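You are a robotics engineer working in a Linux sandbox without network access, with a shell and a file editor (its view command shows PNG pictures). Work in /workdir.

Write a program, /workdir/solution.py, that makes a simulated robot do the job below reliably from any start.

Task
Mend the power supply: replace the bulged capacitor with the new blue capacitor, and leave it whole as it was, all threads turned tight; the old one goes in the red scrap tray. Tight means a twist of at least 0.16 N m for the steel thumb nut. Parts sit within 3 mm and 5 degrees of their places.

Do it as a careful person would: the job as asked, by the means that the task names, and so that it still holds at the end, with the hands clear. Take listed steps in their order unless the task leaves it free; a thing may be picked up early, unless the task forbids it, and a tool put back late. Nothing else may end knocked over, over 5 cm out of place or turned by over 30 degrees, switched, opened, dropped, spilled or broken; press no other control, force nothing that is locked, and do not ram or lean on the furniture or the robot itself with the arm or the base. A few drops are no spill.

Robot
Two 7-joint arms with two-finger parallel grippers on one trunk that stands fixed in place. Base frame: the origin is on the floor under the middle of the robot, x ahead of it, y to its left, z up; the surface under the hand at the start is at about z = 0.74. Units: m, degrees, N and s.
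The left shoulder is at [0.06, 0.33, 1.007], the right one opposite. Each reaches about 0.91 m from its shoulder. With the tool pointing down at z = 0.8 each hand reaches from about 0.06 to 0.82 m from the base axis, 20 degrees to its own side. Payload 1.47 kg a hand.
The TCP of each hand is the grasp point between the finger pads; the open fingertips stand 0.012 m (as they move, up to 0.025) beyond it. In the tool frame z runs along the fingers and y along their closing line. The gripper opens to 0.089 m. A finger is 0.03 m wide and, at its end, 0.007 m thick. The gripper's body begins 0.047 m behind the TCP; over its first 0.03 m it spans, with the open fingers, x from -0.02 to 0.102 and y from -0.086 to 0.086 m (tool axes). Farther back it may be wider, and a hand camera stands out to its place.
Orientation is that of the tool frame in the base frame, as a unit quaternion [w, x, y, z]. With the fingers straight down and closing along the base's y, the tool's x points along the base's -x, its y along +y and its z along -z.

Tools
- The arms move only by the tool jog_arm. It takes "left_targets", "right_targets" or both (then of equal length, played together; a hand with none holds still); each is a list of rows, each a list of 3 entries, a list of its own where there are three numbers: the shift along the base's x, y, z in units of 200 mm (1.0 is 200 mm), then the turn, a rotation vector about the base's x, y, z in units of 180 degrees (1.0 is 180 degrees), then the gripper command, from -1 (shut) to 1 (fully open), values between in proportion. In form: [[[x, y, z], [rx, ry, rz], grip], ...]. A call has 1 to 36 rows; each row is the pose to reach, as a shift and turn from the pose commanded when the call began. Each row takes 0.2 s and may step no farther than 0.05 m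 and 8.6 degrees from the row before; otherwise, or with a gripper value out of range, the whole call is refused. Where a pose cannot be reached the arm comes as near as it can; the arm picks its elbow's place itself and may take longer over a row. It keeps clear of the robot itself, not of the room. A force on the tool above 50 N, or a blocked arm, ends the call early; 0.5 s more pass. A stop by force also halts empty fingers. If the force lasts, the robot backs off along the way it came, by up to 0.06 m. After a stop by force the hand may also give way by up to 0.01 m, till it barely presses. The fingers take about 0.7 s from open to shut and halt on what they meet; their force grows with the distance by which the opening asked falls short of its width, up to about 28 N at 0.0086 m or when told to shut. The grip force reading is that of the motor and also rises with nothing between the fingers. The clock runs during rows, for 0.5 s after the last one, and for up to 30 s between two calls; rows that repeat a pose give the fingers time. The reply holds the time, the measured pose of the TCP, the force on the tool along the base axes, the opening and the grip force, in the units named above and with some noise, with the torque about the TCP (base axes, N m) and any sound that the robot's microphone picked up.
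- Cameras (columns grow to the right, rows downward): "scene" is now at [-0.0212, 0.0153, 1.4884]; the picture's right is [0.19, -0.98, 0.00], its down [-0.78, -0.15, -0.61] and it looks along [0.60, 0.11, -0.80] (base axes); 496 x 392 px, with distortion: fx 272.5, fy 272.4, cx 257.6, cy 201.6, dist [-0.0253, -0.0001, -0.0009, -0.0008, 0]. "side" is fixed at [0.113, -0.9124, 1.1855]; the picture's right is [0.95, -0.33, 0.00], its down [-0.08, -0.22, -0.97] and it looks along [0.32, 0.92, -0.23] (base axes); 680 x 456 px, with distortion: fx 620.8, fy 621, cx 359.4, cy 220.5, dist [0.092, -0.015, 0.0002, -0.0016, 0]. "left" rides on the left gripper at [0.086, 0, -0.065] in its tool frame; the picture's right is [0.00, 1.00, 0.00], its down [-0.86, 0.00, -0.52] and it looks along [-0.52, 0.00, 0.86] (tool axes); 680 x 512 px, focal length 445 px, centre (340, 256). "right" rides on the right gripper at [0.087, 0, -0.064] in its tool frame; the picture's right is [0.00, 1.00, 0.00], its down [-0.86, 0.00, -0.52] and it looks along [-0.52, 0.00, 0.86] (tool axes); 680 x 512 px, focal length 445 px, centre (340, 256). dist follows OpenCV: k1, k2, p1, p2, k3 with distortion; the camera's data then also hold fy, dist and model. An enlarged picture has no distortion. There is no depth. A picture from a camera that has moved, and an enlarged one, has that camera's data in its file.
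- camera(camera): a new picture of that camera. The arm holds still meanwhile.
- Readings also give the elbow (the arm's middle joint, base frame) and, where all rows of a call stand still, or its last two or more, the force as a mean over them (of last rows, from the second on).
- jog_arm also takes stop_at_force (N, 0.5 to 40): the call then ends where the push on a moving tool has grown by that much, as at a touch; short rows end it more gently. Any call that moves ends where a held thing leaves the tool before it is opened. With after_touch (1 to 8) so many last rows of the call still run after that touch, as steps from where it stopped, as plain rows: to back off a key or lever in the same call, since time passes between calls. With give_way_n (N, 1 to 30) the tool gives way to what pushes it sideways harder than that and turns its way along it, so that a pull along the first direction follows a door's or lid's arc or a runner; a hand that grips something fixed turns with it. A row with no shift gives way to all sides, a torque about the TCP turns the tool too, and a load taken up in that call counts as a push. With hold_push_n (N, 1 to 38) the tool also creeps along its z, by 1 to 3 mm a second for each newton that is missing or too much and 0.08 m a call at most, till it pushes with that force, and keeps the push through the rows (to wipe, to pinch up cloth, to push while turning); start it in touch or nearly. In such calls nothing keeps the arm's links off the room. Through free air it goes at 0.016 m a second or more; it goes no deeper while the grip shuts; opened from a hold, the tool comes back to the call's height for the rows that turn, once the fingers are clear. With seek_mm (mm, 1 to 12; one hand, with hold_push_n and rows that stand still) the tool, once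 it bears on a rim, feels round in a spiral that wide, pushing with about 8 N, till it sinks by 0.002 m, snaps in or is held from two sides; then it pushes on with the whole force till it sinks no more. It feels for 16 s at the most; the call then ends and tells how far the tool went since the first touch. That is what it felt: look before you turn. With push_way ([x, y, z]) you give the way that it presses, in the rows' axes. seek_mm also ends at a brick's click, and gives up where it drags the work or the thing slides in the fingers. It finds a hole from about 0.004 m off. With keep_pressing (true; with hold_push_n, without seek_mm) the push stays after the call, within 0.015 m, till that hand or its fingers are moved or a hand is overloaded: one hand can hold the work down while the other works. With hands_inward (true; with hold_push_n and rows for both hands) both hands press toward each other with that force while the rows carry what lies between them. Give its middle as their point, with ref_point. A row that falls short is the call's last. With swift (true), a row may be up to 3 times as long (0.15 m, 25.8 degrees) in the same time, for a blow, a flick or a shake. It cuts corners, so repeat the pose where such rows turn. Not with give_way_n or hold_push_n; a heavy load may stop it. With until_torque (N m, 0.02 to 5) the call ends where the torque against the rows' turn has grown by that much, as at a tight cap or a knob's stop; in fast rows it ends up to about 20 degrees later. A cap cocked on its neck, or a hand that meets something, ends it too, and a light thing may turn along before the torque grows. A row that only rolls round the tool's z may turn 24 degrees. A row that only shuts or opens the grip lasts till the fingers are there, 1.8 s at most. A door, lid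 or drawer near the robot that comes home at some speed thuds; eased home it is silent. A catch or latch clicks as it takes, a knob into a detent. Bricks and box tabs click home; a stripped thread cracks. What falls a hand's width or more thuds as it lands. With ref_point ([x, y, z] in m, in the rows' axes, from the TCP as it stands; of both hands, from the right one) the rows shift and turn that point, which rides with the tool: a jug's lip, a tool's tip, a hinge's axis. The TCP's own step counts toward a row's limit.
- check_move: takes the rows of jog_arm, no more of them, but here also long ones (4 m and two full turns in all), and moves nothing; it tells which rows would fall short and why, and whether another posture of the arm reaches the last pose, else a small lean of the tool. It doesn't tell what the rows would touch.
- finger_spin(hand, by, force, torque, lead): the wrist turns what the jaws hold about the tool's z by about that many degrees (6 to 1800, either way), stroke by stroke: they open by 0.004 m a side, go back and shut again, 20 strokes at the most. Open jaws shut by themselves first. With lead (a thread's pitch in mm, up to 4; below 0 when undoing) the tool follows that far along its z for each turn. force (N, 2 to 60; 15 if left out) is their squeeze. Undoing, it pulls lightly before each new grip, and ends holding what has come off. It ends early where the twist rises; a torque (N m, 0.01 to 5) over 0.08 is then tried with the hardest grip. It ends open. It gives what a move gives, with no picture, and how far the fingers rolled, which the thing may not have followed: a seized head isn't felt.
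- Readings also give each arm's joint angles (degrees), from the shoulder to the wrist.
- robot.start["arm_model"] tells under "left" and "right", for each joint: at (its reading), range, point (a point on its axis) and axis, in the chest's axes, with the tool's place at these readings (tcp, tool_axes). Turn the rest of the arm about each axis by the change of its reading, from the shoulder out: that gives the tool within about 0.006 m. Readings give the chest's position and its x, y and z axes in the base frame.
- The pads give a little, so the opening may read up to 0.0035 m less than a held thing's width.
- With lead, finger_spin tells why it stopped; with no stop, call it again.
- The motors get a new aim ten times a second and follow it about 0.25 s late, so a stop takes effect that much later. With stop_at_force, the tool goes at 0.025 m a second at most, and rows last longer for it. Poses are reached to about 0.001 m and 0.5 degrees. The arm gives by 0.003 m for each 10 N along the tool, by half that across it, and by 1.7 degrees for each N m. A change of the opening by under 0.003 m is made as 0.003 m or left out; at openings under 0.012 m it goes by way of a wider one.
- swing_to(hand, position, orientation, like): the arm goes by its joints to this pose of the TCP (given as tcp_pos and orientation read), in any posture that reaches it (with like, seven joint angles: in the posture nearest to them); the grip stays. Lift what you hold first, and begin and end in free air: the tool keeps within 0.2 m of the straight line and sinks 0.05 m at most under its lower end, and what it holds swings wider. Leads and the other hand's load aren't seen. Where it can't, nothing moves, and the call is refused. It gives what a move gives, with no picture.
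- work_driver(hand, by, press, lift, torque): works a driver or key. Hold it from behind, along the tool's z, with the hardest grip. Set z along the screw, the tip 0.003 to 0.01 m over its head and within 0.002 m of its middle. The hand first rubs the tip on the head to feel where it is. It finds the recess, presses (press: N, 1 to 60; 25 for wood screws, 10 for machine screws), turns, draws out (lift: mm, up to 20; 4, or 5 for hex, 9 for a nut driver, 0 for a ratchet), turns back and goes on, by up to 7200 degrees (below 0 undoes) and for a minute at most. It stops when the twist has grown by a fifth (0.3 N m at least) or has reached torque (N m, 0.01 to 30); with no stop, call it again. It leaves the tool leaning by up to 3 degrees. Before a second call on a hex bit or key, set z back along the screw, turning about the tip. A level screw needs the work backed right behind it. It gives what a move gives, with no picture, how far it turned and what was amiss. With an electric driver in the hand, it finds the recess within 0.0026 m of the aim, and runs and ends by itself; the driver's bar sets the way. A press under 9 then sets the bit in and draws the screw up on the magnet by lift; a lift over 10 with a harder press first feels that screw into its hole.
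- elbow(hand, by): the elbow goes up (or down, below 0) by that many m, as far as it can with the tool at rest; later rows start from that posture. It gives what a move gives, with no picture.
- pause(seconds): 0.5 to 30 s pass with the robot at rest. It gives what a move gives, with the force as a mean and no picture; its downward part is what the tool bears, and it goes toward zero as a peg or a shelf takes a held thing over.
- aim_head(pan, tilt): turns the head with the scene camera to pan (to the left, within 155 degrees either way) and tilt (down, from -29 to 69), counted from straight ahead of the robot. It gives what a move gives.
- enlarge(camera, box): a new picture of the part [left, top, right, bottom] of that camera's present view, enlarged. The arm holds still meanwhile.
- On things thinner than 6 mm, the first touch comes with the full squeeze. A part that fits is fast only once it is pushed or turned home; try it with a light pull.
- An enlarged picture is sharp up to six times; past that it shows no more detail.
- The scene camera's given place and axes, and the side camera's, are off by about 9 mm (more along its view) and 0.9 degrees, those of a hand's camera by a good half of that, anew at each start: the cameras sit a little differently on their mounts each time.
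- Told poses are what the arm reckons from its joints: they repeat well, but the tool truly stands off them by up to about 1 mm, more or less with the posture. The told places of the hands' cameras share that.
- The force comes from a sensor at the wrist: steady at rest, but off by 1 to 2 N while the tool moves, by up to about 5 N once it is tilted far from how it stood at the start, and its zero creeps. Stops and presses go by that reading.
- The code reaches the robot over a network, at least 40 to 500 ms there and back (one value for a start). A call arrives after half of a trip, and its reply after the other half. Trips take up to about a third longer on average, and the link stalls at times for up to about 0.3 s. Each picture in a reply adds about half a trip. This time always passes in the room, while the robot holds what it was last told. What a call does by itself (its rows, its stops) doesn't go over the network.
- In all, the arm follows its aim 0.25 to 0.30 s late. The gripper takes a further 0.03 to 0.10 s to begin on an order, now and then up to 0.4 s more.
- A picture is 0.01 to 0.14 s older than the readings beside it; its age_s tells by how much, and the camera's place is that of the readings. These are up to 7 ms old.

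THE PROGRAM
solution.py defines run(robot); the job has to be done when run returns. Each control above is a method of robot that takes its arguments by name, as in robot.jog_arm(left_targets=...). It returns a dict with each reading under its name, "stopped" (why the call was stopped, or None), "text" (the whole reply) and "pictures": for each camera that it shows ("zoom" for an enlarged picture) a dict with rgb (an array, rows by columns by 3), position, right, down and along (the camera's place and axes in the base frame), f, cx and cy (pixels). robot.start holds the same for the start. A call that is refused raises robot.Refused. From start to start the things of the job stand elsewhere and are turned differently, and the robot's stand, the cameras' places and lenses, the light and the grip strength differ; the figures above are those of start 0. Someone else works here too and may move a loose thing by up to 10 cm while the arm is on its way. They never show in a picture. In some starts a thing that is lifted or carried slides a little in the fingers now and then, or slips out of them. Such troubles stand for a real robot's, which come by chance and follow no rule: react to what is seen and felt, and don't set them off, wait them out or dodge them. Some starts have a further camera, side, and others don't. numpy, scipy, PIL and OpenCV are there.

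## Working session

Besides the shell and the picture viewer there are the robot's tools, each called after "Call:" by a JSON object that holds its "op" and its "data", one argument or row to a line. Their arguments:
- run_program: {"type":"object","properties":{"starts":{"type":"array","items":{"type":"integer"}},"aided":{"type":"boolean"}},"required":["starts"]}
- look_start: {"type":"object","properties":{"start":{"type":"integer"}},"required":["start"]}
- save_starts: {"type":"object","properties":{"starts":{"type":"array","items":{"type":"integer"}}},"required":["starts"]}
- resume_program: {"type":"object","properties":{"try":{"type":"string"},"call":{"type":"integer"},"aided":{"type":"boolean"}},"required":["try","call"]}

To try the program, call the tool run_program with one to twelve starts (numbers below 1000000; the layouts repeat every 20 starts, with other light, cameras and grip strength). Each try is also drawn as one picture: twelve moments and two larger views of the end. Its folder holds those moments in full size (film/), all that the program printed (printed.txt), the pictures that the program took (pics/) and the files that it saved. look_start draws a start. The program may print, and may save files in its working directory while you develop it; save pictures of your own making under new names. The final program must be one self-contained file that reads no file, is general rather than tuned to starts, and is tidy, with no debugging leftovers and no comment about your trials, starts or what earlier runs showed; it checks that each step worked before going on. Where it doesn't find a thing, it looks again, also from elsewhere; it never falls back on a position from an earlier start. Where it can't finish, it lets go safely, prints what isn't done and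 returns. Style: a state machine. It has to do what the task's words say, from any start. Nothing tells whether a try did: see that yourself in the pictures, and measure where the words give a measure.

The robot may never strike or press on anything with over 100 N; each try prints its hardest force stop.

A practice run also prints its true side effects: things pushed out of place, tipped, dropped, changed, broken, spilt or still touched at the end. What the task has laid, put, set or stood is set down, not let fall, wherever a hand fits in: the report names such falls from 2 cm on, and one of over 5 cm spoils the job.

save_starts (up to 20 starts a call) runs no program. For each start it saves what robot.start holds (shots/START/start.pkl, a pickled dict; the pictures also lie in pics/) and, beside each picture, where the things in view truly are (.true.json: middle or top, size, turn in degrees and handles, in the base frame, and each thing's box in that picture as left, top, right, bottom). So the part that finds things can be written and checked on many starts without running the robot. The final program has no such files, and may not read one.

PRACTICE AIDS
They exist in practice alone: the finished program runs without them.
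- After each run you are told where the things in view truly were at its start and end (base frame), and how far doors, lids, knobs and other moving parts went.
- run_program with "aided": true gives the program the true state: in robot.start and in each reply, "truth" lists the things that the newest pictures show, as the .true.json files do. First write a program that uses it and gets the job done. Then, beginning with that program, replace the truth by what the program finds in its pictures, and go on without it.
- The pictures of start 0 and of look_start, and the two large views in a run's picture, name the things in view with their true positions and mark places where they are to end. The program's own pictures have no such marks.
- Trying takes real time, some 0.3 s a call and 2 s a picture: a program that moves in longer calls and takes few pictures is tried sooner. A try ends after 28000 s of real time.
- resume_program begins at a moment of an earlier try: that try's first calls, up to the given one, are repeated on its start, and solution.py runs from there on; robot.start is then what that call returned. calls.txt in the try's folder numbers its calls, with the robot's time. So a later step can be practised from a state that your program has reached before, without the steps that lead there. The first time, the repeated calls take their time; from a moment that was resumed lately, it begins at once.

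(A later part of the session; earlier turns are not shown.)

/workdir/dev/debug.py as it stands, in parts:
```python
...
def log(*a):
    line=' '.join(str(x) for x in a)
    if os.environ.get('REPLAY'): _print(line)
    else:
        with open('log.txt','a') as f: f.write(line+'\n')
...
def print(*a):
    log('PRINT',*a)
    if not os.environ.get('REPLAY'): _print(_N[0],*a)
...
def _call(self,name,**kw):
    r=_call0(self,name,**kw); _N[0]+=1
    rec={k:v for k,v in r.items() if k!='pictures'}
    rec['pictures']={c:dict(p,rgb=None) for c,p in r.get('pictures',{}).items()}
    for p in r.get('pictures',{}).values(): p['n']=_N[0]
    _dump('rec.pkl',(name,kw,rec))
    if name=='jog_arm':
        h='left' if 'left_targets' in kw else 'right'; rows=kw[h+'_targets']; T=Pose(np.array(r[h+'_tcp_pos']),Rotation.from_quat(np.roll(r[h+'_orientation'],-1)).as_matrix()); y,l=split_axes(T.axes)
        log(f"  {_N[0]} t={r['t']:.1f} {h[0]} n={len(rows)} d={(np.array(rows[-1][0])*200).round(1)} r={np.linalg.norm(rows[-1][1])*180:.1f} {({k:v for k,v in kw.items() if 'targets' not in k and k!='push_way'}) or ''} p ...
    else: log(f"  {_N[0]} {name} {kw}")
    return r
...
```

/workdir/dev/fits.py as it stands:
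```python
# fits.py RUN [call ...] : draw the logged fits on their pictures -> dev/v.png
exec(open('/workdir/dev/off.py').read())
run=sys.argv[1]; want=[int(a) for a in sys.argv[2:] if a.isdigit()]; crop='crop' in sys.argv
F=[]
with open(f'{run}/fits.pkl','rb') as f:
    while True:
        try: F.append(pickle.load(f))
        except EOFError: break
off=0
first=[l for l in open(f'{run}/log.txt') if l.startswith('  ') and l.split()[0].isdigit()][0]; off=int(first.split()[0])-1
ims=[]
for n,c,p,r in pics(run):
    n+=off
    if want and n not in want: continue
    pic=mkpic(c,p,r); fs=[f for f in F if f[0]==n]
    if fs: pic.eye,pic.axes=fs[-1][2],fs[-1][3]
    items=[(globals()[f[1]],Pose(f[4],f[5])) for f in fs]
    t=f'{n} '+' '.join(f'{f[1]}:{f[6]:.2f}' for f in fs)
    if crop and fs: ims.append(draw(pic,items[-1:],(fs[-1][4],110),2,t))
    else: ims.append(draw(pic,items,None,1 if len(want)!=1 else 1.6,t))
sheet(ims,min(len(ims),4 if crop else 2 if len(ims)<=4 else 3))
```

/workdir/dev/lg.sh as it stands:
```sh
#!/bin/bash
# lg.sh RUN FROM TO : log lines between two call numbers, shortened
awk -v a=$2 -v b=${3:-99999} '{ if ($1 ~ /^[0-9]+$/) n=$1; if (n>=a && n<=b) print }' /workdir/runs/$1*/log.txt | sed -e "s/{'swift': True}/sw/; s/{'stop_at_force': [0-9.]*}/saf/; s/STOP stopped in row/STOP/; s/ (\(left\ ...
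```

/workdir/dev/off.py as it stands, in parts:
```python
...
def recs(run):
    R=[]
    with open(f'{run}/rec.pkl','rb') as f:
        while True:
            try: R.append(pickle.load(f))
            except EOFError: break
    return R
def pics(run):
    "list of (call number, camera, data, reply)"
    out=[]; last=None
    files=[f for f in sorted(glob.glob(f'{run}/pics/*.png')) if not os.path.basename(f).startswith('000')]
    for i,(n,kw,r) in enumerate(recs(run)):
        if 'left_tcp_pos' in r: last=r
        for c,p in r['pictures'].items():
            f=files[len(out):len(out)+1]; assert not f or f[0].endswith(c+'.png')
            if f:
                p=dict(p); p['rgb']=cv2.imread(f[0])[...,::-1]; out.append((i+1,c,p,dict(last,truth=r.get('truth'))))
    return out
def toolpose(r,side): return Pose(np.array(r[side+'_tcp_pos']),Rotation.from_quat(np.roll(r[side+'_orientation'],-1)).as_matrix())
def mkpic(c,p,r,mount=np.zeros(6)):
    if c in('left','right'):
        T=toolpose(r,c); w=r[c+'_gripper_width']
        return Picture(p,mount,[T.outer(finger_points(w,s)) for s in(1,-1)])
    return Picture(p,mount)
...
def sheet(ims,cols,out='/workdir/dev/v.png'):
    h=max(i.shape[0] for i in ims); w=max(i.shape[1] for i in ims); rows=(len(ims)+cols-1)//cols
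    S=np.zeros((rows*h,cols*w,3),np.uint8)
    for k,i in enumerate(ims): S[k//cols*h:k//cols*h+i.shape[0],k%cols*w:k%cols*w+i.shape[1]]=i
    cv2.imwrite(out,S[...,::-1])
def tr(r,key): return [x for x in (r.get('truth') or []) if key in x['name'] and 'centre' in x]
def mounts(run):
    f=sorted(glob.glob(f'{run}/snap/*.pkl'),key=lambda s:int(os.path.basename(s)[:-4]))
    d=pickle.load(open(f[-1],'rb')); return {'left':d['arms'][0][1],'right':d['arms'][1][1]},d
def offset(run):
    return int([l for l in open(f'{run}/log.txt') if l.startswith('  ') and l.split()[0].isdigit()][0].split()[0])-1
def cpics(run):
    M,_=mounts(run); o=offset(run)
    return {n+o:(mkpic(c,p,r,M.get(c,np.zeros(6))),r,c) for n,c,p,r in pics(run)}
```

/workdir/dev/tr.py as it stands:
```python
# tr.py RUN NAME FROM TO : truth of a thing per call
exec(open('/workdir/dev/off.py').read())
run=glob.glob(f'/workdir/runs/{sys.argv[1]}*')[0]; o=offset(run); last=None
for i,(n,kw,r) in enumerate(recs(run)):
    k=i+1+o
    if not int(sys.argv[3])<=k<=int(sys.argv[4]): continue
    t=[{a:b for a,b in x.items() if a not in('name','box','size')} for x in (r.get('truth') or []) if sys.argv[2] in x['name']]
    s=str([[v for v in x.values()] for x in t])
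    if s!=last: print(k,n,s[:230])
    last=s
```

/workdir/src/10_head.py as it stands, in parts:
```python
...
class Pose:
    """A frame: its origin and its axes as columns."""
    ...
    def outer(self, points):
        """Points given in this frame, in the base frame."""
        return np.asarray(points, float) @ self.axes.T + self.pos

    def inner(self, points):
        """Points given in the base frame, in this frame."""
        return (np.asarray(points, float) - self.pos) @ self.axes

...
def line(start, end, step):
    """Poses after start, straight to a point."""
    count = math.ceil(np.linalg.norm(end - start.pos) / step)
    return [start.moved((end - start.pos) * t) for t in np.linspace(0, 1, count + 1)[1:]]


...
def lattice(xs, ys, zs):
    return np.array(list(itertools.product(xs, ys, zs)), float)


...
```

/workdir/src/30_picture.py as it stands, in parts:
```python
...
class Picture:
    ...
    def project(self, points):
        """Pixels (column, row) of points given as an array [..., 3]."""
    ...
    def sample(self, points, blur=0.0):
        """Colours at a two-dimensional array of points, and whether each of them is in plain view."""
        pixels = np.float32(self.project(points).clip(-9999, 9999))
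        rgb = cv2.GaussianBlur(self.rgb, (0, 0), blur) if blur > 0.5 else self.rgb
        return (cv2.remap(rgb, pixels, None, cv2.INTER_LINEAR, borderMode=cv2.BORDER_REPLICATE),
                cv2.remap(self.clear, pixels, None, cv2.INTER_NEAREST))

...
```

```bash
cd /workdir && W=170 dev/lg.sh 021_start5 112 122 | sed 's/ l=\[[^]]*\]//; s/ Tz.*w=/ w=/'; python3 dev/tr.py 021_start5 strip 112 122;  W=170 dev/lg.sh 021_start5 160 176 | sed 's/ l=\[[^]]*\]//; s/ Tz.*w=/ w=/'; python3 dev/tr.py 021_start5 "blue" 160 176 | cut -c1-200; W=170 dev/lg.sh 021_start5 224 232 | sed 's/ l=\[[^]]*\]//; s/ Tz.*w=/ w=/'; W=170 dev/lg.sh 021_start5 313 320 | sed 's/ l=\[[^]]*\]//; s/ Tz.*w=/ w=/';python3 dev/tr.py 021_start5 "nut" 313 320
```

```text
 112 t=304.8 l n=6 d=[129.5 77. 67. ] r=0.2 sw p=[0.5953 0.057 0.9312] y=89.9 F=[0.0, -0.4, 0.0] w=0.0614 g=0.1 J7=-61 
 113 camera 'left'
 fit STRIP pic113 r=0.01 [0.5958 0.0648 0.8488] d=[ 0.3 -0. 0.8] yaw=-89.96 sup=0.91 seen=1.00 tint=1.00 OK 0.3s
 114 t=309.6 l n=11 d=[ 0.4 -0.1 -64.5] r=0.1 saf p=[0.5959 0.057 0.8671] y=89.9 F=[-0.1, -0.3, -0.2] w=0.0614 g=0.1 J7=-61 
 115 t=311.1 l n=1 d=[0. 0. 0.] r=0.0 p=[0.5956 0.0569 0.8674] y=89.9 F=[-0.2, -0.1, 0.2] w=0.0467 g=27.6 J7=-61 
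 116 t=312.9 l n=6 d=[ 0. 0. 24.] r=0.0 p=[0.5957 0.0569 0.8916] y=89.9 F=[0.1, -0.4, -0.6] w=0.0467 g=26.9 J7=-61 
== park insulating strip (call 116, t=313)
 117 t=316.0 l n=14 d=[-202.6 -226.9 -103.1] r=14.9 p=[ 0.3931 -0.1698 0.8731] y=105.0 F=[0.3, 0.0, 0.2] w=0.0 g=21.7 J7=-14 STOP 11
PRINT park: the load left the left hand
== recover insulating strip (call 117, t=316)
 118 t=317.2 l n=1 d=[0. 0. 0.] r=0.0 p=[ 0.3931 -0.1697 0.8732] y=105.0 F=[0.2, -0.1, 0.1] w=0.0448 g=0.0 J7=-14 
== search insulating strip (call 118, t=317)
 119 t=318.4 l n=3 d=[-2. 7.6 86.9] r=4.0 sw p=[ 0.3912 -0.1622 0.96 ] y=109.0 F=[0.2, -0.5, 0.2] w=0.089 g=0.0 J7=-11 
 120 camera 'left'
 fit STRIP pic120 r=0.17 [ 0.3655 -0.1754 0.744 ] d=[-25.6 -13.3 0. ] yaw=-81.33 sup=0.93 seen=0.56 tint=1.00 OK 1.7s
== lift_off clamp bar (call 120, t=318)
 121 t=322.4 l n=8 d=[204.3 219. -31.6] r=18.9 sw p=[0.5955 0.0565 0.9286] y=90.2 F=[-0.7, -0.6, -0.1] w=0.0422 g=0.0 J7=-60 
 122 camera 'left'
 fit BAR pic122 r=0.01 [0.5962 0.065 0.845 ] d=[0.8 0.3 1. ] yaw=-89.96 sup=0.79 seen=1.00 tint=1.00 OK 0.2s
112 jog_arm []
113 camera [[[0.595, 0.065, 0.846], -90.0, 0, [0.844, 0.848]]]
115 jog_arm [[[0.596, 0.065, 0.846], -90.0, 1, [0.844, 0.848]]]
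116 jog_arm [[[0.596, 0.065, 0.87], -90.0, 1, [0.868, 0.873]]]
117 jog_arm [[[0.365, -0.176, 0.742], -81.0, 0, [0.74, 0.744]]]
122 camera []
 160 t=396.1 l n=11 d=[ 133.9 -403. -60.8] r=99.5 sw p=[ 0.5409 -0.1871 0.8574] y=14.9 F=[-0.2, -0.7, -0.4] w=0.0406 g=0.1 J7=-112 
 161 camera 'left'
 fit NEW_CAP pic161 r=0.02 [ 0.5416 -0.1885 0.794 ] d=[ 0.4 -1.3 0. ] yaw=105.05 sup=0.80 seen=1.00 tint=1.00 OK 0.1s
 fit LYING_NEW_CAP pic161 r=0.07 [ 0.5346 -0.1902 0.7535] d=[-6.7 -2.9 0. ] yaw=-77.33 sup=0.50 seen=1.00 tint=0.14 no 0.8s
 fit BLOCK pic161 r=0.01 [ 0.6009 -0.1405 0.758 ] d=[-0.5 -0.7 0. ] yaw=-89.57 sup=0.80 seen=0.66 tint=1.00 OK 0.1s
 162 t=402.3 l n=18 d=[-211.1 627.3 218.6] r=187.1 sw p=[0.3308 0.4391 1.0772] y=-157.7 F=[0.2, -0.3, 0.1] w=0.0406 g=0.0 J7=4 
 163 t=404.9 r n=10 d=[ 211.9 251.2 -218. ] r=47.6 sw p=[ 0.5418 -0.1879 0.8591] y=-154.3 F=[0.2, -0.3, 0.3] w=0.0413 g=0.2 J7=-7 
 164 camera 'right'
 fit NEW_CAP pic164 r=0.02 [ 0.5395 -0.1871 0.794 ] d=[-1.9 1.5 0. ] yaw=105.55 sup=0.72 seen=1.00 tint=1.00 OK 0.1s
 fit LYING_NEW_CAP pic164 r=0.07 [ 0.5345 -0.1914 0.7535] d=[-6.9 -2.8 0. ] yaw=114.44 sup=0.29 seen=1.00 tint=0.36 no 0.8s
 fit BLOCK pic164 r=0.01 [ 0.5993 -0.1387 0.758 ] d=[-1.6 1.8 0. ] yaw=-89.78 sup=0.90 seen=0.52 tint=1.00 OK 0.1s
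 165 t=408.7 r n=10 d=[-211.7 -251.8 218.1] r=47.8 sw p=[ 0.3296 -0.4399 1.0764] y=157.9 F=[0.2, -0.2, -0.1] w=0.0413 g=0.0 J7=5 
 166 t=413.7 l n=18 d=[ 209.7 -626.9 -218.2] r=6.6 sw p=[ 0.5411 -0.1869 0.8607] y=-164.3 F=[-0.3, -0.2, 0.1] w=0.0406 g=0.1 J7=70 
 167 camera 'left'
 fit NEW_CAP pic167 r=0.02 [ 0.5411 -0.1884 0.794 ] d=[ 1.2 -1.4 0. ] yaw=105.55 sup=0.80 seen=1.00 tint=1.00 OK 0.1s
 fit LYING_NEW_CAP pic167 r=0.07 [ 0.5102 -0.197 0.7535] d=[-29.7 -9.9 0. ] yaw=-70.91 sup=0.49 seen=1.00 tint=0.01 no 0.8s
 fit BLOCK pic167 r=0.01 [ 0.601 -0.1398 0.758 ] d=[ 1.7 -1.1 0. ] yaw=-89.93 sup=0.90 seen=0.55 tint=1.00 OK 0.1s
 168 t=419.9 l n=18 d=[-210.1 627.1 217.8] r=6.6 sw p=[0.3311 0.4392 1.0772] y=-158.0 F=[0.1, -0.5, 0.1] w=0.0406 g=0.0 J7=4 
 169 t=422.5 r n=10 d=[ 211.6 251.6 -217.9] r=47.7 sw p=[ 0.5414 -0.188 0.8586] y=-154.8 F=[0.5, -0.1, 0.3] w=0.0413 g=0.1 J7=-7 
 170 camera 'right'
 fit NEW_CAP pic170 r=0.02 [ 0.5394 -0.1869 0.794 ] d=[-2.1 1.4 0. ] yaw=105.55 sup=0.68 seen=1.00 tint=1.00 OK 0.1s
 fit LYING_NEW_CAP pic170 r=0.07 [ 0.5122 -0.2016 0.7535] d=[-29.3 -13.3 0. ] yaw=-60.75 sup=0.56 seen=1.00 tint=0.03 no 0.8s
 fit BLOCK pic170 r=0.01 [ 0.5992 -0.1385 0.758 ] d=[-1.8 1.4 0. ] yaw=-89.84 sup=0.89 seen=0.52 tint=1.00 OK 0.1s
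 171 t=426.4 r n=10 d=[-211.5 -251.7 218.3] r=47.6 sw p=[ 0.3296 -0.4405 1.0777] y=157.7 F=[0.8, -0.5, 0.3] w=0.0413 g=0.0 J7=5 
 172 t=431.4 l n=18 d=[ 209.6 -626.7 -218.2] r=6.6 sw p=[ 0.5407 -0.186 0.8599] y=-164.3 F=[-0.2, -0.1, -0.2] w=0.0406 g=0.0 J7=71 
 173 camera 'left'
 fit NEW_CAP pic173 r=0.02 [ 0.541 -0.1884 0.794 ] d=[ 1.2 -1.7 0. ] yaw=105.55 sup=0.73 seen=1.00 tint=1.00 OK 0.1s
 fit LYING_NEW_CAP pic173 r=0.07 [ 0.5098 -0.1974 0.7535] d=[-29.9 -10.6 0. ] yaw=-70.48 sup=0.53 seen=1.00 tint=0.02 no 0.8s
 fit BLOCK pic173 r=0.01 [ 0.6009 -0.1398 0.758 ] d=[ 1.7 -1.3 0. ] yaw=-89.96 sup=0.89 seen=0.55 tint=1.00 OK 0.1s
PRINT fetch: the new capacitor does not keep its place
== recover new capacitor (call 173, t=431)
 174 t=434.4 l n=1 d=[0. 0. 0.] r=0.0 p=[ 0.5394 -0.1863 0.8587] y=-164.3 F=[0.0, -0.2, 0.1] w=0.0528 g=0.1 J7=71 
 175 t=435.7 l n=3 d=[ 0. 0. 40.] r=0.0 p=[ 0.5399 -0.1861 0.8991] y=-164.3 F=[-0.3, -0.1, 0.3] w=0.0528 g=0.1 J7=70 
== fetch new capacitor (call 175, t=436)
 176 t=440.2 l n=18 d=[-209.9 626.6 178. ] r=6.5 sw p=[0.3294 0.4407 1.0768] y=-157.6 F=[-0.1, -0.2, 0.3] w=0.0528 g=0.1 J7=3 
160 jog_arm [[[0.541, -0.188, 0.767], -164.0, 0, [0.74, 0.794]]]
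 224 t=526.0 l n=12 d=[ -0.1 -0.3 -71.8] r=0.1 saf p=[ 0.3676 -0.1833 0.7609] y=99.1 F=[-0.3, -0.3, 0.6] w=0.0611 g=0.1 J7=1 STOP 12
 225 t=527.5 l n=1 d=[0. 0. 2.9] r=0.0 p=[ 0.3666 -0.1838 0.7641] y=99.1 F=[-0.2, -0.3, 0.1] w=0.0611 g=0.1 J7=1 
 226 t=529.3 l n=1 d=[0. 0. 0.] r=0.0 p=[ 0.3665 -0.1843 0.7642] y=99.1 F=[-0.6, 0.2, 6.7] w=0.0467 g=27.5 J7=1 
 227 t=530.7 l n=4 d=[ 0. 0. 30.] r=0.0 p=[ 0.3666 -0.184 0.794 ] y=99.1 F=[-0.2, 0.1, 0.0] w=0.0099 g=3.6 J7=0 STOP 4
PRINT fetch: the load left the left hand
== recover insulating strip (call 227, t=531)
 228 t=531.9 l n=1 d=[0. 0. 0.] r=0.0 p=[ 0.3669 -0.1838 0.794 ] y=99.1 F=[-0.2, -0.1, 0.0] w=0.0442 g=0.1 J7=0 
== search insulating strip (call 228, t=532)
 229 t=533.5 l n=5 d=[ -1.3 8.6 166. ] r=7.0 sw p=[ 0.3648 -0.175 0.9597] y=106.0 F=[0.2, -0.4, -0.1] w=0.089 g=0.1 J7=-0 
 230 camera 'left'
 fit STRIP pic230 r=0.17 [ 0.3663 -0.1745 0.744 ] d=[1.1 0.8 0. ] yaw=-81.26 sup=0.93 seen=0.58 tint=1.00 OK 1.7s
== fetch insulating strip (call 230, t=534)
 231 t=536.7 l n=4 d=[ 2.6 -7.3 -131.2] r=7.3 sw p=[ 0.3677 -0.183 0.8287] y=99.1 F=[0.1, -0.5, 0.0] w=0.0608 g=0.0 J7=-2 
 232 camera 'left'
 fit STRIP pic232 r=0.02 [ 0.3661 -0.1751 0.744 ] d=[-0.2 -0.6 0. ] yaw=-81.24 sup=0.90 seen=1.00 tint=1.00 OK 0.2s
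 313 t=709.4 l n=11 d=[ 173.7 -264.9 -244.8] r=7.2 sw p=[0.5037 0.1748 0.8317] y=-164.6 F=[0.2, -0.5, 0.3] w=0.0378 g=0.1 J7=44 
 314 camera 'left'
 fit NUT pic314 r=0.02 [0.504 0.1749 0.754 ] d=[ 0.6 -0.3 0. ] yaw=-164.95 sup=0.84 seen=1.00 tint=1.00 OK 0.1s
 fit TRAY pic314 r=0.01 [0.4129 0.1983 0.768 ] d=[-0.2 2.9 0. ] yaw=-96.21 sup=0.82 seen=0.47 tint=1.00 OK 0.1s
 315 t=714.2 l n=11 d=[ 0.4 -0. -64.8] r=0.2 saf p=[0.5036 0.1752 0.7669] y=-165.2 F=[0.1, -0.4, 0.3] w=0.0378 g=0.0 J7=51 
 316 t=715.4 l n=1 d=[0. 0. 0.] r=0.0 p=[0.5037 0.1752 0.7669] y=-165.2 F=[-0.1, -0.6, 0.1] w=0.0 g=20.1 J7=51 
PRINT fetch: the left jaws stand at 0 mm, not at 24
== recover left thumb nut (call 316, t=715)
 317 t=716.4 l n=1 d=[0. 0. 0.] r=0.0 p=[0.5037 0.1752 0.7669] y=-165.2 F=[0.0, -0.5, 0.1] w=0.0122 g=0.1 J7=51 
 318 t=717.6 l n=3 d=[ 0. 0. 40.] r=0.0 p=[0.5038 0.1752 0.8074] y=-165.1 F=[-0.3, -0.4, 0.2] w=0.0122 g=0.1 J7=46 
== fetch left thumb nut (call 318, t=718)
 319 t=718.9 l n=1 d=[ 0.2 -0.2 24.9] r=0.2 sw p=[0.5038 0.175 0.8322] y=-165.2 F=[0.0, -0.4, 0.1] w=0.0381 g=0.0 J7=44 
 320 camera 'left'
 fit NUT pic320 r=0.02 [0.498 0.1602 0.754 ] d=[ -6. -14.7 0. ] yaw=-164.95 sup=0.17 seen=1.00 tint=1.00 no 0.1s
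 fit NUT pic320 r=0.13 [0.4973 0.0985 0.754 ] d=[ -6.8 -76.4 0. ] yaw=-164.95 sup=0.85 seen=1.00 tint=1.00 OK 0.6s
313 jog_arm [[[0.504, 0.175, 0.747], -7.0, 0, [0.74, 0.754]], [[0.595, -0.017, 0.858], -11.0, 0, [0.851, 0.865]]]
315 jog_arm [[[0.496, 0.099, 0.747], -7.0, 0, [0.74, 0.754]], [[0.595, -0.017, 0.858], -11.0, 0, [0.851, 0.865]]]
```

```bash
cd /workdir && W=170 dev/lg.sh 021_start6 130 149 | sed 's/ l=\[[^]]*\]//; s/ Tz.*w=/ w=/'; python3 dev/tr.py 021_start6 bulged 130 149; W=170 dev/lg.sh 021_start9 17 24; python3 dev/fits.py runs/021_start9 21
```

```text
 130 camera 'left'
== unplug bulged capacitor (call 130, t=350)
 131 t=351.6 l n=1 d=[ 0.1 -4.8 -25.4] r=0.1 sw p=[0.5452 0.1168 0.8876] y=90.0 F=[-0.2, -0.3, -0.2] w=0.0416 g=0.1 J7=-66 
 132 t=355.6 l n=11 d=[ -0.1 -0.2 -49.9] r=0.0 saf p=[0.5445 0.116 0.8377] y=90.0 F=[-0.1, -0.2, 0.1] w=0.0416 g=0.0 J7=-66 
 133 t=356.7 l n=1 d=[0. 0. 0.] r=0.0 p=[0.5446 0.1159 0.8379] y=90.0 F=[-0.5, 0.0, 0.5] w=0.0268 g=27.9 J7=-66 
 134 t=360.0 l n=13 d=[ 0. 0. 25.] r=0.0 p=[0.5447 0.1162 0.8627] y=90.0 F=[-0.2, -0.2, -0.5] w=0.0268 g=27.5 J7=-66 heard: pop
== scrap_old bulged capacitor (call 134, t=360)
 135 t=361.6 l n=12 d=[-208.7 37.5 15.1] r=10.0 p=[0.5345 0.118 0.9346] y=89.5 F=[0.0, -0.5, 0.3] w=0.0 g=20.5 J7=-66 STOP 4
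PRINT scrap_old: the load left the left hand
== recover bulged capacitor (call 135, t=362)
 136 t=363.1 l n=1 d=[0. 0. 0.] r=0.0 p=[0.5344 0.1178 0.9348] y=89.5 F=[-0.1, -0.3, -0.1] w=0.0447 g=0.1 J7=-66 
== search bulged capacitor (call 136, t=363)
 137 t=364.5 l n=1 d=[ 0. 0.3 25.4] r=6.5 sw p=[0.5346 0.118 0.9604] y=95.8 F=[-0.2, -0.3, -0.1] w=0.0889 g=0.1 J7=-60 
 138 camera 'left'
 fit OLD_CAP pic138 r=0.17 [0.4456 0.1445 0.794 ] d=[-88.9 26.2 0. ] yaw=179.53 sup=0.53 seen=1.00 tint=1.00 no 1.3s
 fit LYING_OLD_CAP pic138 r=0.22 [0.4949 0.2055 0.7535] d=[-39.6 87.2 0. ] yaw=75.26 sup=0.80 seen=1.00 tint=0.67 OK 1.3s
== fetch bulged capacitor (call 138, t=364)
 139 t=369.4 l n=6 d=[ -73.2 96.2 -126.1] r=71.8 sw p=[0.4607 0.2144 0.8342] y=165.4 F=[-0.3, -0.4, -0.2] w=0.0411 g=0.0 J7=3 
 140 camera 'left'
 fit OLD_CAP pic140 r=0.02 [0.4899 0.2086 0.794 ] d=[-5. 3. 0.] yaw=75.26 sup=0.51 seen=1.00 tint=1.00 no 0.2s
 fit LYING_OLD_CAP pic140 r=0.07 [0.4953 0.2058 0.7535] d=[0.5 0.3 0. ] yaw=75.48 sup=0.71 seen=1.00 tint=0.90 OK 0.7s
 141 t=374.3 l n=12 d=[ 0.7 0.1 -70.5] r=0.2 saf p=[0.4622 0.215 0.7728] y=165.6 F=[-0.4, 0.0, 1.1] w=0.0411 g=0.5 J7=8 STOP 7
 142 t=375.9 l n=9 d=[-0.4 -0.5 -9.1] r=0.2 saf p=[0.4616 0.2135 0.7728] y=165.6 F=[-0.5, -0.4, 1.0] w=0.0411 g=0.4 J7=8 STOP 4
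PRINT fetch: the fingers did not get down round the bulged capacitor
== recover bulged capacitor (call 142, t=376)
 143 t=376.9 l n=1 d=[0. 0. 0.] r=0.0 p=[0.4617 0.2134 0.773 ] y=165.3 F=[0.2, -0.5, 0.0] w=0.0533 g=0.1 J7=8 
 144 t=378.2 l n=3 d=[ 0. 0. 40.] r=0.0 p=[0.4611 0.2141 0.8131] y=165.3 F=[0.0, 0.0, -0.1] w=0.0533 g=0.0 J7=6 
== fetch bulged capacitor (call 144, t=378)
 145 t=379.2 l n=1 d=[ 0.5 0.6 21.1] r=0.1 sw p=[0.4614 0.2144 0.834 ] y=165.3 F=[-0.8, -0.2, -0.3] w=0.0411 g=0.1 J7=5 
 146 camera 'left'
 fit OLD_CAP pic146 r=0.02 [0.4899 0.2074 0.794 ] d=[-5.4 1.6 0. ] yaw=75.48 sup=0.41 seen=1.00 tint=1.00 no 0.2s
 fit LYING_OLD_CAP pic146 r=0.07 [0.4958 0.2059 0.7535] d=[0.5 0.1 0. ] yaw=75.77 sup=0.72 seen=1.00 tint=0.92 OK 0.8s
 147 t=384.2 l n=12 d=[ 0.6 -0.1 -70.4] r=0.4 saf p=[0.463 0.2143 0.7728] y=165.8 F=[-0.6, -0.1, 0.5] w=0.0411 g=0.4 J7=11 STOP 7
 148 t=385.8 l n=9 d=[-0.8 0.1 -9.1] r=0.1 saf p=[0.462 0.2141 0.7729] y=165.9 F=[-0.5, -0.3, 0.2] w=0.0411 g=0.1 J7=10 STOP 5
PRINT fetch: the fingers did not get down round the bulged capacitor
== recover bulged capacitor (call 148, t=386)
 149 t=386.9 l n=1 d=[0. 0. 0.] r=0.0 p=[0.4619 0.2141 0.7728] y=165.9 F=[-0.2, -0.2, -0.1] w=0.0533 g=0.0 J7=10 
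130 camera [[[0.545, 0.115, 0.811], -90.0, 0, [0.784, 0.838]]]
133 jog_arm [[[0.545, 0.115, 0.811], -90.0, 0, [0.783, 0.838]]]
134 jog_arm [[[0.545, 0.116, 0.836], -90.0, 0, [0.809, 0.863]]]
135 jog_arm [[[0.458, 0.194, 0.755], -110.0, 93, [0.74, 0.77]]]
136 jog_arm [[[0.469, 0.211, 0.754], 75.0, 90, [0.739, 0.768]]]
142 jog_arm [[[0.469, 0.211, 0.753], 75.0, 90, [0.74, 0.767]]]
143 jog_arm [[[0.469, 0.211, 0.753], 75.0, 90, [0.739, 0.768]]]
147 jog_arm [[[0.469, 0.212, 0.753], 75.0, 90, [0.739, 0.768]]]
149 jog_arm [[[0.469, 0.212, 0.753], 75.0, 90, [0.738, 0.769]]]
 17 camera 'right'
 fit NUT pic7 r=0.03 [0.5477 0.0447 0.8582] d=[-0.1 -0.1 -6.8] yaw=0.00 sup=0.85 seen=1.00 tint=1.00 OK 0.1s
 fit NUT pic7 r=0.03 [ 0.5471 -0.1191 0.859 ] d=[-0.2 0.1 -6. ] yaw=0.00 sup=0.86 seen=1.00 tint=1.00 OK 0.1s
 fit NUT pic9 r=0.03 [ 0.5478 -0.1164 0.859 ] d=[ 0.5 2.8 -6. ] yaw=0.00 sup=0.83 seen=1.00 tint=1.00 OK 0.1s
 fit NUT pic11 r=0.03 [ 0.5475 -0.1196 0.8587] d=[ 0.3 -0.5 -6.3] yaw=0.00 sup=0.82 seen=1.00 tint=1.00 OK 0.2s
 fit NUT pic13 r=0.03 [ 0.5436 -0.1204 0.8591] d=[-3.7 -1.3 -5.9] yaw=0.00 sup=0.86 seen=1.00 tint=1.00 OK 0.1s
 fit NUT pic15 r=0.03 [ 0.5414 -0.1183 0.8582] d=[-5.9 0.8 -6.8] yaw=0.00 sup=0.83 seen=1.00 tint=1.00 OK 0.1s
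 fit NUT pic17 r=0.03 [ 0.5422 -0.1148 0.8589] d=[-5.1 4.3 -6.1] yaw=0.00 sup=0.86 seen=1.00 tint=1.00 OK 0.2s
 fit NUT pic7 r=0.00 [0.5442 0.0463 0.8637] d=[ 0. -0.5 -1.3] yaw=0.00 sup=0.85 seen=1.00 tint=1.00 OK 0.0s
 fit NUT pic7 r=0.00 [ 0.5445 -0.1173 0.8648] d=[ 0. -0.1 -0.2] yaw=0.00 sup=0.85 seen=1.00 tint=1.00 OK 0.0s
 fit NUT pic9 r=0.00 [ 0.5447 -0.1174 0.8646] d=[ 0.3 -0.2 -0.4] yaw=0.00 sup=0.84 seen=1.00 tint=1.00 OK 0.0s
 fit NUT pic11 r=0.00 [ 0.5447 -0.1175 0.8639] d=[ 0.2 -0.2 -1.1] yaw=0.00 sup=0.84 seen=1.00 tint=1.00 OK 0.0s
 fit NUT pic13 r=0.00 [ 0.5441 -0.1174 0.8647] d=[-0.4 -0.1 -0.3] yaw=0.00 sup=0.86 seen=1.00 tint=1.00 OK 0.0s
 fit NUT pic15 r=0.00 [ 0.5444 -0.1169 0.864 ] d=[-0.1 0.3 -1. ] yaw=0.00 sup=0.83 seen=1.00 tint=1.00 OK 0.0s
 fit NUT pic17 r=0.00 [ 0.5446 -0.1168 0.8644] d=[ 0.1 0.4 -0.6] yaw=0.00 sup=0.85 seen=1.00 tint=1.00 OK 0.0s
 18 t=34.7 r n=11 d=[-217.4 -320.9 177. ] r=74.5 sw p=[ 0.3297 -0.4405 1.077 ] y=157.9 l=[ 0.1 -0.1] F=[0.3, 0.3, -0.1] Tz=0.0 w=0.0888 g=0.0 J7=27 
 19 elbow {'hand': 'right', 'by': 0.2}
 20 t=39.6 l n=14 d=[ 214.5 -500.3 -96.8] r=112.3 sw p=[ 0.5459 -0.0604 0.9817] y=89.8 l=[ 0.2 -0.2] F=[0.1, 0.2, 0.5] Tz=0.02 w=0.0888 g=0.0 J7=-48 
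 21 camera 'left'
 fit COVER pic21 r=0.06 [ 0.5488 -0.0314 0.853 ] d=[4.5 3.8 2. ] yaw=-90.02 sup=0.47 seen=1.00 tint=0.75 no 1.2s
PRINT calibrate: the cover does not show to the left hand
== recover (call 21, t=40)
 22 t=42.0 l n=1 d=[0. 0. 0.] r=0.0 p=[ 0.5445 -0.0605 0.9795] y=89.9 l=[ 0.1 -0.1] F=[0.4, -0.4, -0.3] Tz=-0.02 w=0.0888 g=0.0 J7=-47 
== calibrate (call 22, t=42)
 23 t=42.9 l n=1 d=[-0.5 0.1 -0.6] r=0.1 sw p=[ 0.5445 -0.0605 0.9795] y=89.9 l=[ 0.1 -0.1] F=[0.3, -0.5, -0.2] Tz=-0.02 w=0.0888 g=0.1 J7=-47 
 24 camera 'left'
 fit COVER pic24 r=0.06 [ 0.549 -0.0354 0.8543] d=[ 4.7 -0.1 3.3] yaw=-90.04 sup=0.42 seen=1.00 tint=0.75 no 1.2s
PRINT calibrate: the cover does not show to the left hand
== recover (call 24, t=43)
```

View /workdir/dev/v.png

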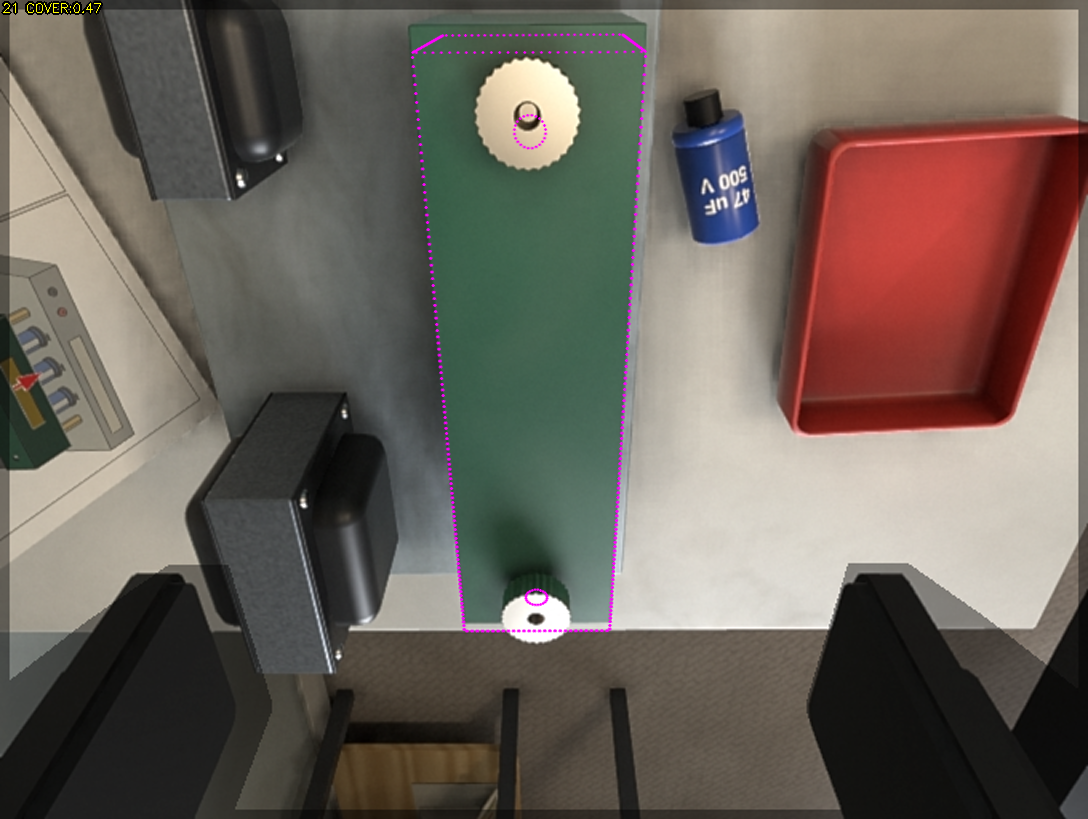

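```bash
cd /workdir && W=170 dev/lg.sh 021_start6 139 142 | grep -v fit; python3 dev/fits.py runs/021_start6 138 140
```

```text
 139 t=369.4 l n=6 d=[ -73.2 96.2 -126.1] r=71.8 sw p=[0.4607 0.2144 0.8342] y=165.4 l=[ -5.1 -19.2] F=[-0.3, -0.4, -0.2] Tz=0.03 w=0.0411 g=0.0 J7=3 
 140 camera 'left'
 141 t=374.3 l n=12 d=[ 0.7 0.1 -70.5] r=0.2 saf p=[0.4622 0.215 0.7728] y=165.6 l=[ -5. -19.2] F=[-0.4, 0.0, 1.1] Tz=0.05 w=0.0411 g=0.5 J7=8 STOP 7
 142 t=375.9 l n=9 d=[-0.4 -0.5 -9.1] r=0.2 saf p=[0.4616 0.2135 0.7728] y=165.6 l=[ -5. -19.2] F=[-0.5, -0.4, 1.0] Tz=0.04 w=0.0411 g=0.4 J7=8 STOP 4
PRINT fetch: the fingers did not get down round the bulged capacitor
== recover bulged capacitor (call 142, t=376)
```

View /workdir/dev/v.png

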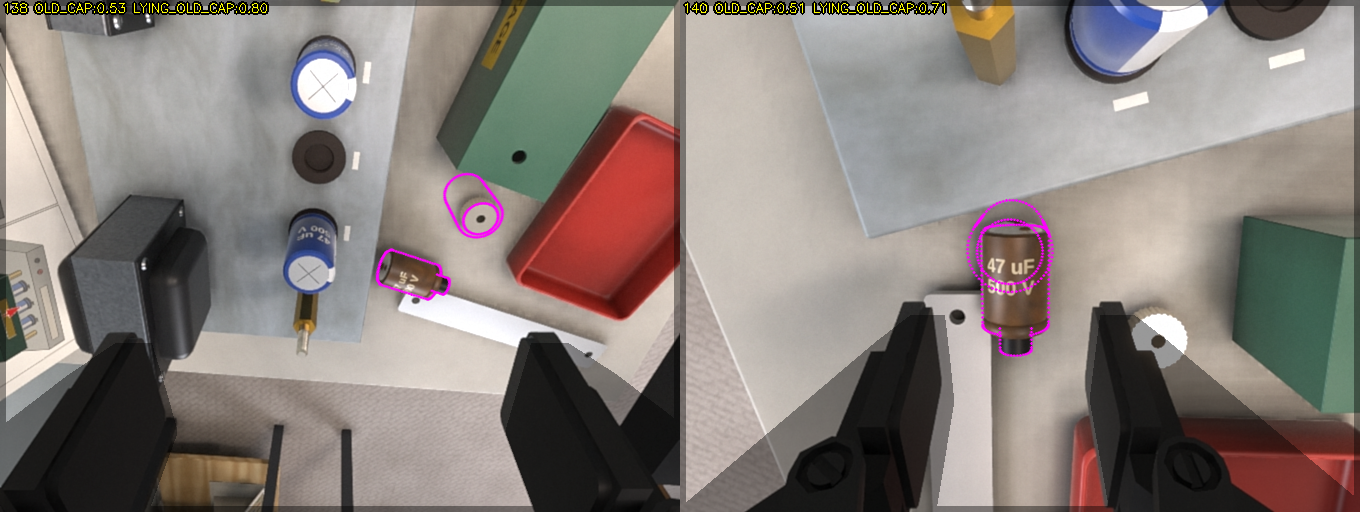

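```bash
cd /workdir
cat > dev/box.py <<'E'
exec(open('/workdir/dev/off.py').read())
BOX=eval(sys.argv[1])
ims=[]
for run,calls in (('runs/021_start3',None),):
    C=cpics(run); M,d=mounts(run); S=Pose(*d['supply'])
    ks=[k for k,(p,r,c) in C.items() if c in('left','right') and p.sample(S.outer([[[-0.08,0.085,0.86]]]))[1].all() or c in('left','right') and p.sample(S.outer([[[0.08,0.085,0.85]]]))[1].all()]
    print(ks)
    for k in [int(a) for a in sys.argv[2:]]:
        p,r,c=C[k]; im=np.ascontiguousarray(p.data['rgb']).copy()
        for lo,hi in BOX:
            P=lattice(*zip(lo,hi)); px=p.project(S.outer(P))
            for i in range(8):
                for j in range(i):
                    if bin(i^j).count('1')==1 and abs(px[[i,j]]).max()<3000: cv2.line(im,tuple(np.int32(px[i])),tuple(np.int32(px[j])),(255,0,255),1,cv2.LINE_AA)
        ims.append(im)
if ims: sheet(ims,2)
E
python3 dev/box.py "[]"
```

```text
[7, 9, 13, 17, 21, 23, 25, 27, 31, 48, 79, 111, 121, 131, 192, 208, 216, 223, 270, 280, 317]
```

```bash
cd /workdir && python3 dev/box.py "[((-0.115,0.055,0.791),(-0.045,0.115,0.86)),((0.05,0.06,0.791),(0.11,0.11,0.85)),((-0.135,-0.041,0.74),(0.135,0.13,0.791))]" 7 21 131 208
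```

```text
[7, 9, 13, 17, 21, 23, 25, 27, 31, 48, 79, 111, 121, 131, 192, 208, 216, 223, 270, 280, 317]
```

View /workdir/dev/v.png

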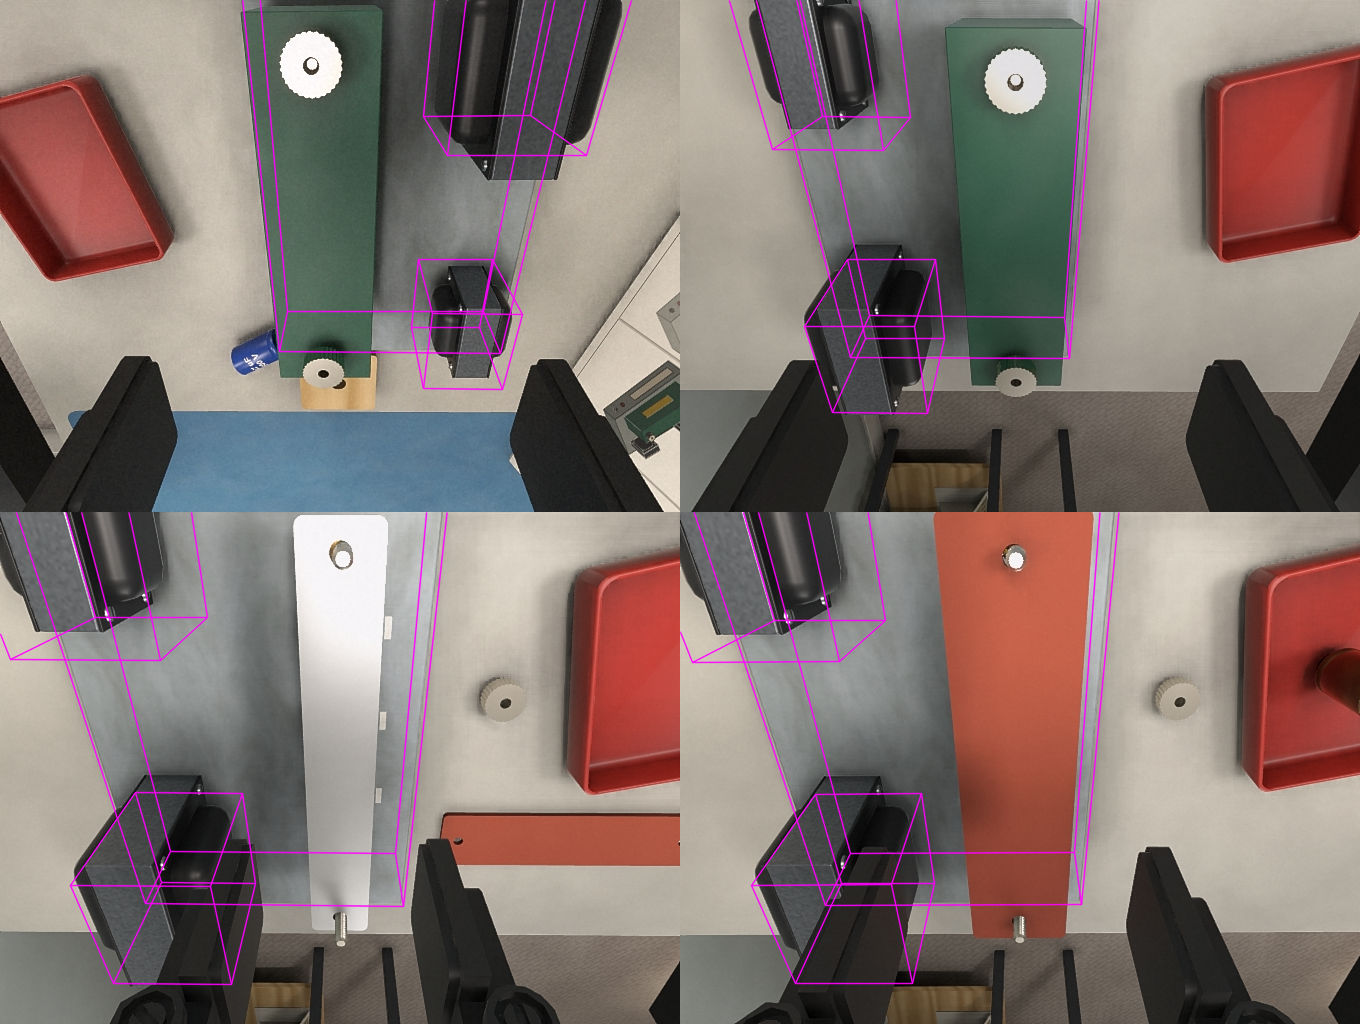

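```bash
cd /workdir && cat > dev/slides.py <<'E'
# slides.py RUNPREFIX : slides in the fingers, slip-outs and moved things, from the truth of aided runs
exec(open('/workdir/dev/off.py').read())
for run in sorted(sum((glob.glob(f'/workdir/runs/{a}*') for a in sys.argv[1:]),[])):
    o=offset(run); last={}; held={}; st={}; cur=''
    for l in open(run+'/log.txt'):
        if l.startswith('=='): cur=l[3:l.index('(')]
        elif l.split() and l.split()[0].isdigit(): st[int(l.split()[0])]=cur
    out=[]
    for i,(n,kw,r) in enumerate(recs(run)):
        k=i+1+o
        if 'left_tcp_pos' not in r: continue
        if r.get('stopped') and 'left the tool' in r['stopped']: out.append(f'  {k} SLIP {st.get(k)} row {r["stopped"].split()[3]}/{len(kw.get("left_targets") or kw.get("right_targets"))}')
        for h in('left','right'):
            T=toolpose(r,h)
            if r[h+'_gripper_force']<15 or r[h+'_gripper_width']<0.015: held.pop(h,None); continue
            c=[x for x in r.get('truth') or [] if 'centre' in x and np.linalg.norm(T.inner(x['centre'])-[0,0,0.02])<0.035 and not any(w in x['name'] for w in('tray','chassis'))]
            c=[x for x in c if abs((sorted(x['size'])[1])-r[h+'_gripper_width'])<0.005 or 'cap' in x['name'] and 'cover' not in x['name'] and r[h+'_gripper_width']<0.03]
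            if not c: continue
            x=min(c,key=lambda x:np.linalg.norm(T.inner(x['centre'])-[0,0,0.02])); rel=T.inner(x['centre'])*1000; free=np.linalg.norm(r[h+'_force'])<3.5
            if h in held and held[h][0]==x['name'] and free and np.linalg.norm(rel-held[h][1])>2.2: out.append(f'  {k} slide {st.get(k)} {(rel-held[h][1]).round(1)} tilt {held[h][2]}->{x["tilt"]}')
            if free or h not in held: held[h]=(x['name'],rel,x['tilt'])
    print(os.path.basename(run)); print('\n'.join(out)) if out else None
E
python3 dev/slides.py 021 020 016
```

```text
016_start1
020_start1
021_start0
  265 SLIP start_nut left thumb nut  row 3/35
021_start2
  286 slide park clamp bar  [-1.1 -0.5  2.4] tilt 0->1
021_start3
  115 slide park cover  [-0.5  1.5  5.5] tilt 1->1
021_start4
021_start5
  117 SLIP park insulating strip  row 11/14
  227 SLIP fetch insulating strip  row 4/4
021_start6
  135 SLIP scrap_old bulged capacitor  row 4/12
021_start7
021_start9
```

```bash
cd /workdir && W=170 dev/lg.sh 021_start3 111 119 | sed 's/ Tz.*w=/ w=/'; python3 dev/tr.py 021_start3 cover 111 119; python3 - <<'E'
import sys; sys.path.insert(0,'dev')
from off import *
for run,k in (('runs/021_start5',117),('runs/021_start5',227),('runs/021_start6',135)):
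    R=recs(run); r=R[k-1][2]; print(r['stopped'], '|', [l for l in r['text'].split('\n') if 'heard' in l], R[k-2][2]['t'], r['t'])
E
```

```text
 111 camera 'left'
 fit COVER pic111 r=0.01 [0.5458 0.0166 0.8502] d=[-0.2 0.8 -0.8] yaw=-89.98 sup=0.82 seen=0.59 tint=1.00 OK 0.4s
 112 t=314.3 l n=11 d=[ -0.6 1.1 -65.1] r=0.1 saf p=[0.5462 0.0089 0.8506] y=89.8 l=[-0.2 -0.1] F=[-0.3, 0.2, 0.1] w=0.0703 g=0.0 J7=-46 
 113 t=315.9 l n=1 d=[0. 0. 0.] r=0.0 p=[0.5462 0.0089 0.8506] y=90.0 l=[-0.2 -0.1] F=[-0.1, 0.1, 0.1] w=0.056 g=27.6 J7=-46 
 114 t=319.3 l n=10 d=[ 0. 0. 77.] r=0.0 p=[0.5455 0.0081 0.9267] y=89.8 l=[-0.2 -0.1] F=[0.0, -0.1, -1.3] w=0.056 g=28.4 J7=-48 
== park cover (call 114, t=319)
 115 t=323.6 l n=18 d=[-161.4 -136. -102.9] r=90.1 p=[ 0.3842 -0.1271 0.8242] y=179.8 l=[ 0.2 -0.5] F=[-0.1, 0.8, -1.4] w=0.056 g=28.0 J7=64 
 116 t=325.5 l n=14 d=[ 0.1 -0.1 -32.9] r=0.1 saf p=[ 0.384 -0.127 0.8063] y=179.8 l=[ 0.2 -0.3] F=[-0.3, 0.2, -0.8] w=0.056 g=27.0 J7=65 STOP 4
 117 t=326.5 l n=1 d=[0. 0. 0.] r=0.0 p=[ 0.3843 -0.1271 0.8065] y=-179.9 l=[ 0.1 -0.2] F=[0.0, 0.3, 0.2] w=0.0616 g=0.1 J7=65 
 118 t=327.6 l n=1 d=[0. 0. 0.] r=0.0 p=[ 0.3843 -0.1271 0.8064] y=-179.9 l=[ 0.1 -0.2] F=[0.0, 0.4, 0.2] w=0.0703 g=0.0 J7=65 
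 119 t=329.2 l n=5 d=[-0.2 -0.1 65. ] r=0.0 p=[ 0.384 -0.1272 0.8715] y=-179.9 l=[ 0.1 -0.2] F=[-0.3, 0.3, -0.3] w=0.0703 g=0.1 J7=63 
== lift_off insulating strip (call 119, t=329)
111 camera [[[0.545, 0.015, 0.821], -90.0, 0, [0.791, 0.851]]]
113 jog_arm [[[0.546, 0.015, 0.821], -90.0, 1, [0.79, 0.852]]]
114 jog_arm [[[0.546, 0.015, 0.897], -90.0, 1, [0.867, 0.928]]]
115 jog_arm [[[0.377, -0.128, 0.789], 0.0, 1, [0.757, 0.822]]]
116 jog_arm [[[0.377, -0.127, 0.772], 0.0, 1, [0.74, 0.804]]]
117 jog_arm [[[0.377, -0.127, 0.77], 0.0, 0, [0.74, 0.8]]]
stopped in row 11 (left hand): the held thing left the tool; the commanded pose is now the measured one | [] 312.9 316.0
stopped in row 4 (left hand): the held thing left the tool; the commanded pose is now the measured one | [] 529.3 530.7
stopped in row 4 (left hand): the held thing left the tool; the commanded pose is now the measured one | [] 360.0 361.6
```

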